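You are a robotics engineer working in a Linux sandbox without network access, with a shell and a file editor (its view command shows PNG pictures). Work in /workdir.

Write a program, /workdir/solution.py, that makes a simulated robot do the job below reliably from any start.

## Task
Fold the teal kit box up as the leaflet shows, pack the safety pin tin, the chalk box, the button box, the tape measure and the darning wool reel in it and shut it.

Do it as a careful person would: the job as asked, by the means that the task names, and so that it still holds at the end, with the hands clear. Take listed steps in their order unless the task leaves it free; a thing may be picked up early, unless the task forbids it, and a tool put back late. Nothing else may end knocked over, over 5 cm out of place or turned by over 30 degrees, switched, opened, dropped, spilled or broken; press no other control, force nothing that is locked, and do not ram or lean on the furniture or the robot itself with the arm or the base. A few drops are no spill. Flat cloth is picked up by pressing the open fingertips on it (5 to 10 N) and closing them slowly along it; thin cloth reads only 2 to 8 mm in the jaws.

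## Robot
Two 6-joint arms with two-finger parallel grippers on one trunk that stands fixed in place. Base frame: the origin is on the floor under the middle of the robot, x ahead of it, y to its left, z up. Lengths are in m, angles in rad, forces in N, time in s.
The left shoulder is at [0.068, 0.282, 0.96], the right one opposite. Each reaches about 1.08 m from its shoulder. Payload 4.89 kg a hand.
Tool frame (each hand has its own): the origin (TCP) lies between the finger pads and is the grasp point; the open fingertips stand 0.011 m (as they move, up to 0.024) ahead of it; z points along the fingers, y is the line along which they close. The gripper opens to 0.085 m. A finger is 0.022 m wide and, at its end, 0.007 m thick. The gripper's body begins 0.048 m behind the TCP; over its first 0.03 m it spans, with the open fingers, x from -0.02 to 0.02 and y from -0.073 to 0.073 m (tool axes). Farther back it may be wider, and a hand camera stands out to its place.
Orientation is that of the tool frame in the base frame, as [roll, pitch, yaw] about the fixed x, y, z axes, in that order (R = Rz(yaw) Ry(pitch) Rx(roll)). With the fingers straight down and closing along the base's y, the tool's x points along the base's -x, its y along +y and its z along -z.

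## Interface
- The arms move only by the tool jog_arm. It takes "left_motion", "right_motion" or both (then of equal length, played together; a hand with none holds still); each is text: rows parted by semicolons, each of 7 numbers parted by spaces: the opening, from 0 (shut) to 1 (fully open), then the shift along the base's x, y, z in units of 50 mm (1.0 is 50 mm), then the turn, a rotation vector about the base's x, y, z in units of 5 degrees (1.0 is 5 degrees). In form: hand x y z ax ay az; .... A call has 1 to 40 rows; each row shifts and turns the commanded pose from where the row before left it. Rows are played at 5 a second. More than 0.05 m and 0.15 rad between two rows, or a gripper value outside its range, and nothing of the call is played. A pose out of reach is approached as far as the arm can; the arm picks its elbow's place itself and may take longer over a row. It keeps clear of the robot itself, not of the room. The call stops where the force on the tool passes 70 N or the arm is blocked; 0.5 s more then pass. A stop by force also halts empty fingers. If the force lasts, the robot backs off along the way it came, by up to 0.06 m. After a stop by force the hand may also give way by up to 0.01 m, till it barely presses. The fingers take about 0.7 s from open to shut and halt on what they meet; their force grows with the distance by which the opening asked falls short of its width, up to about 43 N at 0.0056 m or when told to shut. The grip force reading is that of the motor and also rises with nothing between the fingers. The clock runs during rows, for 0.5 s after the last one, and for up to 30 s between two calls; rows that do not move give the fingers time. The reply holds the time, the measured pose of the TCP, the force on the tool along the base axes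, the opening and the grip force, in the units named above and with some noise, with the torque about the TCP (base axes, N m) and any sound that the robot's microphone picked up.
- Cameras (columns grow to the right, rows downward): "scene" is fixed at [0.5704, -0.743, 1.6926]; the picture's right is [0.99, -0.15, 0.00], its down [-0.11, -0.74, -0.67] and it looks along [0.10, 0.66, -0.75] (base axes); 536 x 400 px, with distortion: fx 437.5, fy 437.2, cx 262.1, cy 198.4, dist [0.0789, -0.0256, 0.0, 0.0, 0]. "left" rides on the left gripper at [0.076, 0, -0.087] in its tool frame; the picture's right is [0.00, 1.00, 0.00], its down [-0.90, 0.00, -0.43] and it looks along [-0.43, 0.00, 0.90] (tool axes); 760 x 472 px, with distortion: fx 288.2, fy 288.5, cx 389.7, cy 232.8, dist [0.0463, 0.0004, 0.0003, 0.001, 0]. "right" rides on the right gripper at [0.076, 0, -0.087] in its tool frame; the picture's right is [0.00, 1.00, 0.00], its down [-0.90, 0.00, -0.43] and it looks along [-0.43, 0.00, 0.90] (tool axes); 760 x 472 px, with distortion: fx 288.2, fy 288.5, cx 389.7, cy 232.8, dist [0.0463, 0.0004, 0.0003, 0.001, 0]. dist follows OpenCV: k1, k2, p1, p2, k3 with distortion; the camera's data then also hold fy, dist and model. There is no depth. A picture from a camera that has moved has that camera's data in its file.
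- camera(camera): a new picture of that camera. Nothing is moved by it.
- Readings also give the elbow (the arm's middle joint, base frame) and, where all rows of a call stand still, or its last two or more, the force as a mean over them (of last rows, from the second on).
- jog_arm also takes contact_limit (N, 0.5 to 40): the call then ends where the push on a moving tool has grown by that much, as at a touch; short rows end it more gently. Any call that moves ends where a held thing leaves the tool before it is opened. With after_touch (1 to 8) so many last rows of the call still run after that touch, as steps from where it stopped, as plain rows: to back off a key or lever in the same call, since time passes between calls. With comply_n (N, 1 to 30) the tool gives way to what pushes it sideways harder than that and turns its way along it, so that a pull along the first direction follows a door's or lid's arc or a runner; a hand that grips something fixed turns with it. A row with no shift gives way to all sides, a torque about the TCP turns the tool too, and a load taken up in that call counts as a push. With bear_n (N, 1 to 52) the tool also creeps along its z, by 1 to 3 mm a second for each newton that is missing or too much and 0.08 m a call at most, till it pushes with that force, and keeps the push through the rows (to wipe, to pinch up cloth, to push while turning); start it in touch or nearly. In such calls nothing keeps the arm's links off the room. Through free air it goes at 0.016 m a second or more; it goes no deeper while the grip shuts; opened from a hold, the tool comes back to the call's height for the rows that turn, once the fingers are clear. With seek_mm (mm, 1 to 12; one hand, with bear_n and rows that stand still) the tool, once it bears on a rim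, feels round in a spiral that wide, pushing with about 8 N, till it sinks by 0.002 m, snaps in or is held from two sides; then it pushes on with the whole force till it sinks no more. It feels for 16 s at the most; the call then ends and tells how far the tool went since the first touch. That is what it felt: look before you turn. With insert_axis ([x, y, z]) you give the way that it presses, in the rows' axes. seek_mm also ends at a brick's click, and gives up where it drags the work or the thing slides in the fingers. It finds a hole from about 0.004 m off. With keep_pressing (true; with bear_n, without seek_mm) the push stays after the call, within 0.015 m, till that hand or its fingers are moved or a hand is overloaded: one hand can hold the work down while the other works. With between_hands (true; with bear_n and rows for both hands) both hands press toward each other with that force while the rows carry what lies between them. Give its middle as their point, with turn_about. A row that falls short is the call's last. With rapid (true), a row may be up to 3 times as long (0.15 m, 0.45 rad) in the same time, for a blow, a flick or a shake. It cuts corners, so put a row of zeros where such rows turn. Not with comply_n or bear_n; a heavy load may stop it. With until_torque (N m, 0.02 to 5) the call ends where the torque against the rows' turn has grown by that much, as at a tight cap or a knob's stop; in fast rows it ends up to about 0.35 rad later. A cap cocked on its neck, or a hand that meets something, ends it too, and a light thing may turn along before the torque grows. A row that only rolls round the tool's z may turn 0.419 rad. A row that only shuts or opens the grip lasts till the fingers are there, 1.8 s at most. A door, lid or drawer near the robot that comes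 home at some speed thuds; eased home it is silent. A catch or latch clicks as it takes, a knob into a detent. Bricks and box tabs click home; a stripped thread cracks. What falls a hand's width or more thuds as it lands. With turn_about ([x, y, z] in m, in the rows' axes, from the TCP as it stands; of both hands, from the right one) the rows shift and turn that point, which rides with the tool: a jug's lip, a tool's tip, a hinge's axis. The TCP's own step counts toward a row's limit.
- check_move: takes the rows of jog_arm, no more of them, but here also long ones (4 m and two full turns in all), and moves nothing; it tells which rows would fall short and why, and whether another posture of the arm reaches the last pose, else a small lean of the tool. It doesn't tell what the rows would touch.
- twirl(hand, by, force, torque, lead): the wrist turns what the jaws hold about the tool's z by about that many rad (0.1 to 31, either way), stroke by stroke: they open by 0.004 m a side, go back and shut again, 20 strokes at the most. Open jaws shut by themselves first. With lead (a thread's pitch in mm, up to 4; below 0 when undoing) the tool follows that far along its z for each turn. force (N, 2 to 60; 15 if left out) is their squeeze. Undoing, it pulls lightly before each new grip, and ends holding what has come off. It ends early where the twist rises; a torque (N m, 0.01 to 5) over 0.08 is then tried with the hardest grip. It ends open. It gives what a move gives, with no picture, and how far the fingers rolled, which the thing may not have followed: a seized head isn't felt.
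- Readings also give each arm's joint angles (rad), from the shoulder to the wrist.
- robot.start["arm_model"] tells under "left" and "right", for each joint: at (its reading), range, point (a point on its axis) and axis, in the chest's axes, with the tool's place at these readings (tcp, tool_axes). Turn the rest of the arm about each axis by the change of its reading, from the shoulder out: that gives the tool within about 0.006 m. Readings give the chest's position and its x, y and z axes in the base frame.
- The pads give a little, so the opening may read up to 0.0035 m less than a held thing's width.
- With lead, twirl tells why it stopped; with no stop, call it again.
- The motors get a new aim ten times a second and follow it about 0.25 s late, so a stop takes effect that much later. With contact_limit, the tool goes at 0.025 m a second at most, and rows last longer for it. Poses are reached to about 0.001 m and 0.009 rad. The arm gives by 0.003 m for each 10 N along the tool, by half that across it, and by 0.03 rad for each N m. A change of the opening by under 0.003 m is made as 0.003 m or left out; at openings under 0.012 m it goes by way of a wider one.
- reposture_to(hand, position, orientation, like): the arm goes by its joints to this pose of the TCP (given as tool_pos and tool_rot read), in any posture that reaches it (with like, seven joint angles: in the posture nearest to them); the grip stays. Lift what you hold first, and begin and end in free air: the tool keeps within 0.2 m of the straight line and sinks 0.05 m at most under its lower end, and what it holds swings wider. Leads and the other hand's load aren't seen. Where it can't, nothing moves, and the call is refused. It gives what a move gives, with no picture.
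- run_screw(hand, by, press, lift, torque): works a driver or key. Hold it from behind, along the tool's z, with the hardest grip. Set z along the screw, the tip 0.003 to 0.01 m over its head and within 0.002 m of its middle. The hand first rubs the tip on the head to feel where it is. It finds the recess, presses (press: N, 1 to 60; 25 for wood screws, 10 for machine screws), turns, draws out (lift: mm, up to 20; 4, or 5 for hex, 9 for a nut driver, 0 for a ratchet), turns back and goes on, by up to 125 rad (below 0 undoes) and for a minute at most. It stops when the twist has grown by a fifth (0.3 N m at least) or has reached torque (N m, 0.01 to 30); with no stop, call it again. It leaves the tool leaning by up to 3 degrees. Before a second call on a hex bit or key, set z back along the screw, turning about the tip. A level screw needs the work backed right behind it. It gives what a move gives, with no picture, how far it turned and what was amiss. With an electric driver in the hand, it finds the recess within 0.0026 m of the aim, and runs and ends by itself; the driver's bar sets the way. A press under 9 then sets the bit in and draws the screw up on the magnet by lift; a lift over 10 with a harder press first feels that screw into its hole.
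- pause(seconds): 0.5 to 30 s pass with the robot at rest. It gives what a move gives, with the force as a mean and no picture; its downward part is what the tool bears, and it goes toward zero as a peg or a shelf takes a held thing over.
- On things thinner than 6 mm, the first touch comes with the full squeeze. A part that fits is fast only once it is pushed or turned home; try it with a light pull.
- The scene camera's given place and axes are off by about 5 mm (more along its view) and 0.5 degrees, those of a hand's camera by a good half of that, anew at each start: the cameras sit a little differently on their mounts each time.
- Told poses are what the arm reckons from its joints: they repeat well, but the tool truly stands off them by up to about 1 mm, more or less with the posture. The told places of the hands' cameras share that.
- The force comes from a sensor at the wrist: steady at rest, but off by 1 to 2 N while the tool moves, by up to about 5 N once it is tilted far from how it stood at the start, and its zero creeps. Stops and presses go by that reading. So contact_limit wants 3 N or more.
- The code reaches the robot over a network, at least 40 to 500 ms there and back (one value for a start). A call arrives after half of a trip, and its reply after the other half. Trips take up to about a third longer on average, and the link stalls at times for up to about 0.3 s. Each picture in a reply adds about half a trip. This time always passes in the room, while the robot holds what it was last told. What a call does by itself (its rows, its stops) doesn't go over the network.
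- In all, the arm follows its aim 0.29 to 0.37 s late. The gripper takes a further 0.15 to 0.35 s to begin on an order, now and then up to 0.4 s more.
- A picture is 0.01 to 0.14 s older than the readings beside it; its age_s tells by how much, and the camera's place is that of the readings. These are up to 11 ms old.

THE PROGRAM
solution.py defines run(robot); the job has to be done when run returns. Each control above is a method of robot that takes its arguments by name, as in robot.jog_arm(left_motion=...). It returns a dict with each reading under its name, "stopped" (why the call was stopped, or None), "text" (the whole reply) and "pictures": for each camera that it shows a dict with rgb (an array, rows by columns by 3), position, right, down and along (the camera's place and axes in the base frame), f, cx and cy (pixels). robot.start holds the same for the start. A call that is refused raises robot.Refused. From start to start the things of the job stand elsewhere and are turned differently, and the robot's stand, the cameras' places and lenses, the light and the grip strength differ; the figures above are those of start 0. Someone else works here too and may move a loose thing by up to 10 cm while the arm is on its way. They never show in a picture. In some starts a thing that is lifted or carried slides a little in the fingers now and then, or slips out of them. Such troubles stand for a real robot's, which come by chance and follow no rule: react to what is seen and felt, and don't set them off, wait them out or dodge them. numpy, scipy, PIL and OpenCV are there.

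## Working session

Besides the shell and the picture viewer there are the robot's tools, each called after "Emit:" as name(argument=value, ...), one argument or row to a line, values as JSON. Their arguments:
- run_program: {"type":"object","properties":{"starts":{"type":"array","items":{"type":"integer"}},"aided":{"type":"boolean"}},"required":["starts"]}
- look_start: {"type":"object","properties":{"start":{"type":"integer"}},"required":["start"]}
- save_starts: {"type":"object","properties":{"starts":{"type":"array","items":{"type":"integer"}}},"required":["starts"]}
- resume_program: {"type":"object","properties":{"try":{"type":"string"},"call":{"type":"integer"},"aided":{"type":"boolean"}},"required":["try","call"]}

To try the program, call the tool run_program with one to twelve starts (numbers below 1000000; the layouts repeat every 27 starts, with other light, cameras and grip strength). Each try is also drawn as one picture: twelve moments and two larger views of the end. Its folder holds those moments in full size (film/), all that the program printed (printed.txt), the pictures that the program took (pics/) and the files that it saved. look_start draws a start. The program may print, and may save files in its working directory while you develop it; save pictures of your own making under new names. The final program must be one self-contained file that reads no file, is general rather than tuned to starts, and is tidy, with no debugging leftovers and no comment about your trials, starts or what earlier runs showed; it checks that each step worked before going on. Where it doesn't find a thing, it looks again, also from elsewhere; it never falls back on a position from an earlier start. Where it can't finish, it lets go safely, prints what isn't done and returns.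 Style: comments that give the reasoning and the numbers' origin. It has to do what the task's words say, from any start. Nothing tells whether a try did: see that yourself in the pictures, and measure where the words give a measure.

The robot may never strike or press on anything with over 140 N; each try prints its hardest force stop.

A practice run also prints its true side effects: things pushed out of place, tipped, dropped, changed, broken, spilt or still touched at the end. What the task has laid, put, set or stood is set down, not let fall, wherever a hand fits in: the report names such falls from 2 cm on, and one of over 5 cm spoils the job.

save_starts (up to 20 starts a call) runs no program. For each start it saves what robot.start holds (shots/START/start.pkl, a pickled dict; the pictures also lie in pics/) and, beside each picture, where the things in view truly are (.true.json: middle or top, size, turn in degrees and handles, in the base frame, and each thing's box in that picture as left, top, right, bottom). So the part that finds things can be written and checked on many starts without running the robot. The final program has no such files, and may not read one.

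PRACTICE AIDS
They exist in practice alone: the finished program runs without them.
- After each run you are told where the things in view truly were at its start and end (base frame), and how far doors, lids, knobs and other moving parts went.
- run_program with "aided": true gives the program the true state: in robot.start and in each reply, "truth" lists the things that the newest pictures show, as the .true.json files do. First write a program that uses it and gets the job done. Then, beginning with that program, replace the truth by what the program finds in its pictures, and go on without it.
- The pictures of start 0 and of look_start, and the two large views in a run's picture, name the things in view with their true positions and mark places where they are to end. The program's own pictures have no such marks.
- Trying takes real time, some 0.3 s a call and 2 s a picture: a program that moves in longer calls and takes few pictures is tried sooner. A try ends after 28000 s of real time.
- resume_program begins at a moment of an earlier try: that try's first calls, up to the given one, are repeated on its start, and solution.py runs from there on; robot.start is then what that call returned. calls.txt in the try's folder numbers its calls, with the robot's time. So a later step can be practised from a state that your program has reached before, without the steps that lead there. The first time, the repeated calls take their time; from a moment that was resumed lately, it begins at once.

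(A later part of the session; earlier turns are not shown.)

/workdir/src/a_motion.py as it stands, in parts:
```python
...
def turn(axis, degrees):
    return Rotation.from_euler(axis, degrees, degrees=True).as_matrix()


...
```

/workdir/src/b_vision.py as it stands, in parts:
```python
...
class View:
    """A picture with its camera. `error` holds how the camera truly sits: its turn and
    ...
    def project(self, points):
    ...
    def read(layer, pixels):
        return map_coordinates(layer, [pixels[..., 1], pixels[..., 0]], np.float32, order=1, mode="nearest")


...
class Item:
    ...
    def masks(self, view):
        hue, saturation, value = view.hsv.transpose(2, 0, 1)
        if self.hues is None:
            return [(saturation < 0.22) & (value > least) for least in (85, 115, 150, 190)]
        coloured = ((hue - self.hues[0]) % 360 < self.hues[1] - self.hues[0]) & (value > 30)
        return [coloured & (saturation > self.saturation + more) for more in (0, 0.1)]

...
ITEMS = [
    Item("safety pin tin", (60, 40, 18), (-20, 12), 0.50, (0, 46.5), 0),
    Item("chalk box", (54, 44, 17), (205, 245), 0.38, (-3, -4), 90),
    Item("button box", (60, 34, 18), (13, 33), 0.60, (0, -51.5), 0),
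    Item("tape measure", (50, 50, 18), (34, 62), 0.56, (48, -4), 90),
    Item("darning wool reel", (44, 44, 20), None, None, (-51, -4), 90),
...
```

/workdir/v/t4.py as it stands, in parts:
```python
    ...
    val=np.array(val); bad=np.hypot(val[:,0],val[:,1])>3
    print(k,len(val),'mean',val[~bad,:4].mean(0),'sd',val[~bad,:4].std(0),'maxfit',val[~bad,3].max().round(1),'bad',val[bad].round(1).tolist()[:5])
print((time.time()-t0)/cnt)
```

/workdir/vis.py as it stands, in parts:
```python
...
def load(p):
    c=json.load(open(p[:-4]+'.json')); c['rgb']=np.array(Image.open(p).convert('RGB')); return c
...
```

```bash
cd /workdir && sed -i "s/val\[~bad,3\].max()/val[~bad,3].max(initial=0)/" v/t4.py && python3 -W ignore v/t4.py | cut -c1-330
```

```text
('butto', 'far') 5 mean [nan nan nan nan] sd [nan nan nan nan] maxfit 0.0 bad [[4.9, 7.8, 36.3, 27.4, 1.0, 14.0], [4.9, 3.2, 25.0, 17.9, 2.0, 14.0], [4.1, 3.3, 24.4, 18.1, 4.0, 14.0], [3.8, 3.7, 25.8, 19.7, 22.0, 14.0], [5.2, 5.5, 26.9, 21.4, 37.0, 14.0]]
('butto', 'near') 18 mean [ 0.  -0.8  0.   2.4] sd [0.9 0.8 0.3 1.1] maxfit 4.6 bad []
('chalk', 'far') 7 mean [ 0.5  1.6 -0.6  1.2] sd [0.6 0.5 0.2 0.2] maxfit 1.4 bad [[99.0, 99.0, 99.0, 9.0, 22.0, 50.0]]
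('chalk', 'near') 65 mean [ 0.5 -0.5 -0.2  1.6] sd [0.9 0.7 0.4 1. ] maxfit 4.0 bad [[3.0, 2.6, 7.1, 6.7, 1.0, 18.0], [0.0, -4.4, 89.8, 120.0, 1.0, 50.0], [-0.8, 3.4, -0.2, 6.2, 1.0, 55.0], [99.0, 99.0, 99.0, 9.0, 1.0, 89.0], [8.1, 1.5, 6.6, 10.2, 2.0, 18.0]]
('darni', 'far') 9 mean [-1.2 -0.3  0.   1.5] sd [0.7 1.1 0.  0.3] maxfit 1.9 bad [[-3.2, 0.3, 0.0, 2.0, 1.0, 14.0]]
('darni', 'near') 18 mean [-0.9 -1.4  0.   1.6] sd [0.8 0.5 0.  0.5] maxfit 2.6 bad [[-2.8, -1.0, 0.0, 3.1, 1.0, 85.0]]
('safet', 'far') 16 mean [ 2.   1.1 -1.9 10.3] sd [0.8 0.6 0.4 0.1] maxfit 10.4 bad [[2.4, 2.3, 1.0, 9.5, 1.0, 13.0], [-0.3, 34.8, -0.2, 73.5, 1.0, 50.0], [0.5, 6.3, -0.2, 15.4, 1.0, 55.0], [3.4, 2.0, -1.7, 9.8, 2.0, 13.0], [6.2, 29.2, 54.3, 72.8, 2.0, 50.0]]
('safet', 'near') 29 mean [ 1.3 -0.7 -0.   6.3] sd [0.8 1.  0.2 1.6] maxfit 10.1 bad [[3.5, -0.3, -0.1, 6.7, 2.0, 18.0], [3.9, -0.5, -0.1, 7.4, 4.0, 18.0], [1.3, -3.3, -0.2, 9.4, 4.0, 27.0], [3.9, 0.5, -0.2, 6.9, 5.0, 18.0], [0.2, -3.9, 0.0, 9.5, 22.0, 27.0]]
('tape ', 'far') 22 mean [ 0.9 -0.3  0.   5.6] sd [0.9 0.9 0.  3.9] maxfit 11.7 bad [[99.0, 99.0, 99.0, 9.0, 1.0, 89.0], [99.0, 99.0, 99.0, 9.0, 2.0, 78.0], [99.0, 99.0, 99.0, 9.0, 4.0, 78.0], [99.0, 99.0, 99.0, 9.0, 5.0, 78.0], [3.4, -0.6, 0.0, 12.7, 5.0, 83.0]]
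('tape ', 'near') 22 mean [ 0.3 -0.1  0.   2.6] sd [1.  0.6 0.  0.6] maxfit 4.2 bad []
0.07840790567804852
```

```bash
cd /workdir && cat > v/t6.py <<'E'
import sys; __name__='m'
exec(open('/workdir/v/t1.py').read())
cal=pickle.load(open('/workdir/v/cal040.pkl','rb'))
tiles=[]
for s,i,n in ((2,13,0),(2,18,0),(4,27,0),(22,18,0),(2,14,2),(1,14,2),(5,83,3),(1,85,4),(1,50,1),(2,32,1),(22,46,2),(22,60,3)):
    L=pickle.load(open(f'/workdir/runs/040_start{s}/log.pkl','rb')); o,yaw,err=cal[s]; nm,k,r=L[i]; it=ITEMS[n]
    v=View(k['camera'],r['pictures'][k['camera']],err[k['camera']]); t=[t for t in r['truth'] if t['name']==it.name][0]
    P=v.project(t['centre']+it.corners@turn('z',t['yaw']).T); c=P.mean(0); h=max(np.ptp(P,axis=0))*.8; sc=300/(2*h)
    A=np.array([[sc,0,150-sc*c[0]],[0,sc,150-sc*c[1]]]); im=cv2.warpAffine(v.rgb.astype(np.uint8),A,(300,300),flags=cv2.INTER_CUBIC)
    m=cv2.warpAffine(it.masks(v)[0 if it.hues else 2].astype(np.uint8)*255,A,(300,300))>127
    cv2.drawContours(im,cv2.findContours(m.astype(np.uint8),cv2.RETR_EXTERNAL,1)[0],-1,(0,255,0),1)
    for p in P: cv2.circle(im,tuple((A@[*p,1]).round().astype(int)),2,(255,255,255),-1)
    tiles.append(im)
cv2.imwrite('/workdir/v/a.png',np.vstack([np.hstack(tiles[i:i+4]) for i in (0,4,8)])[...,::-1])
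E
python3 v/t6.py
```

```text
(no output)
```

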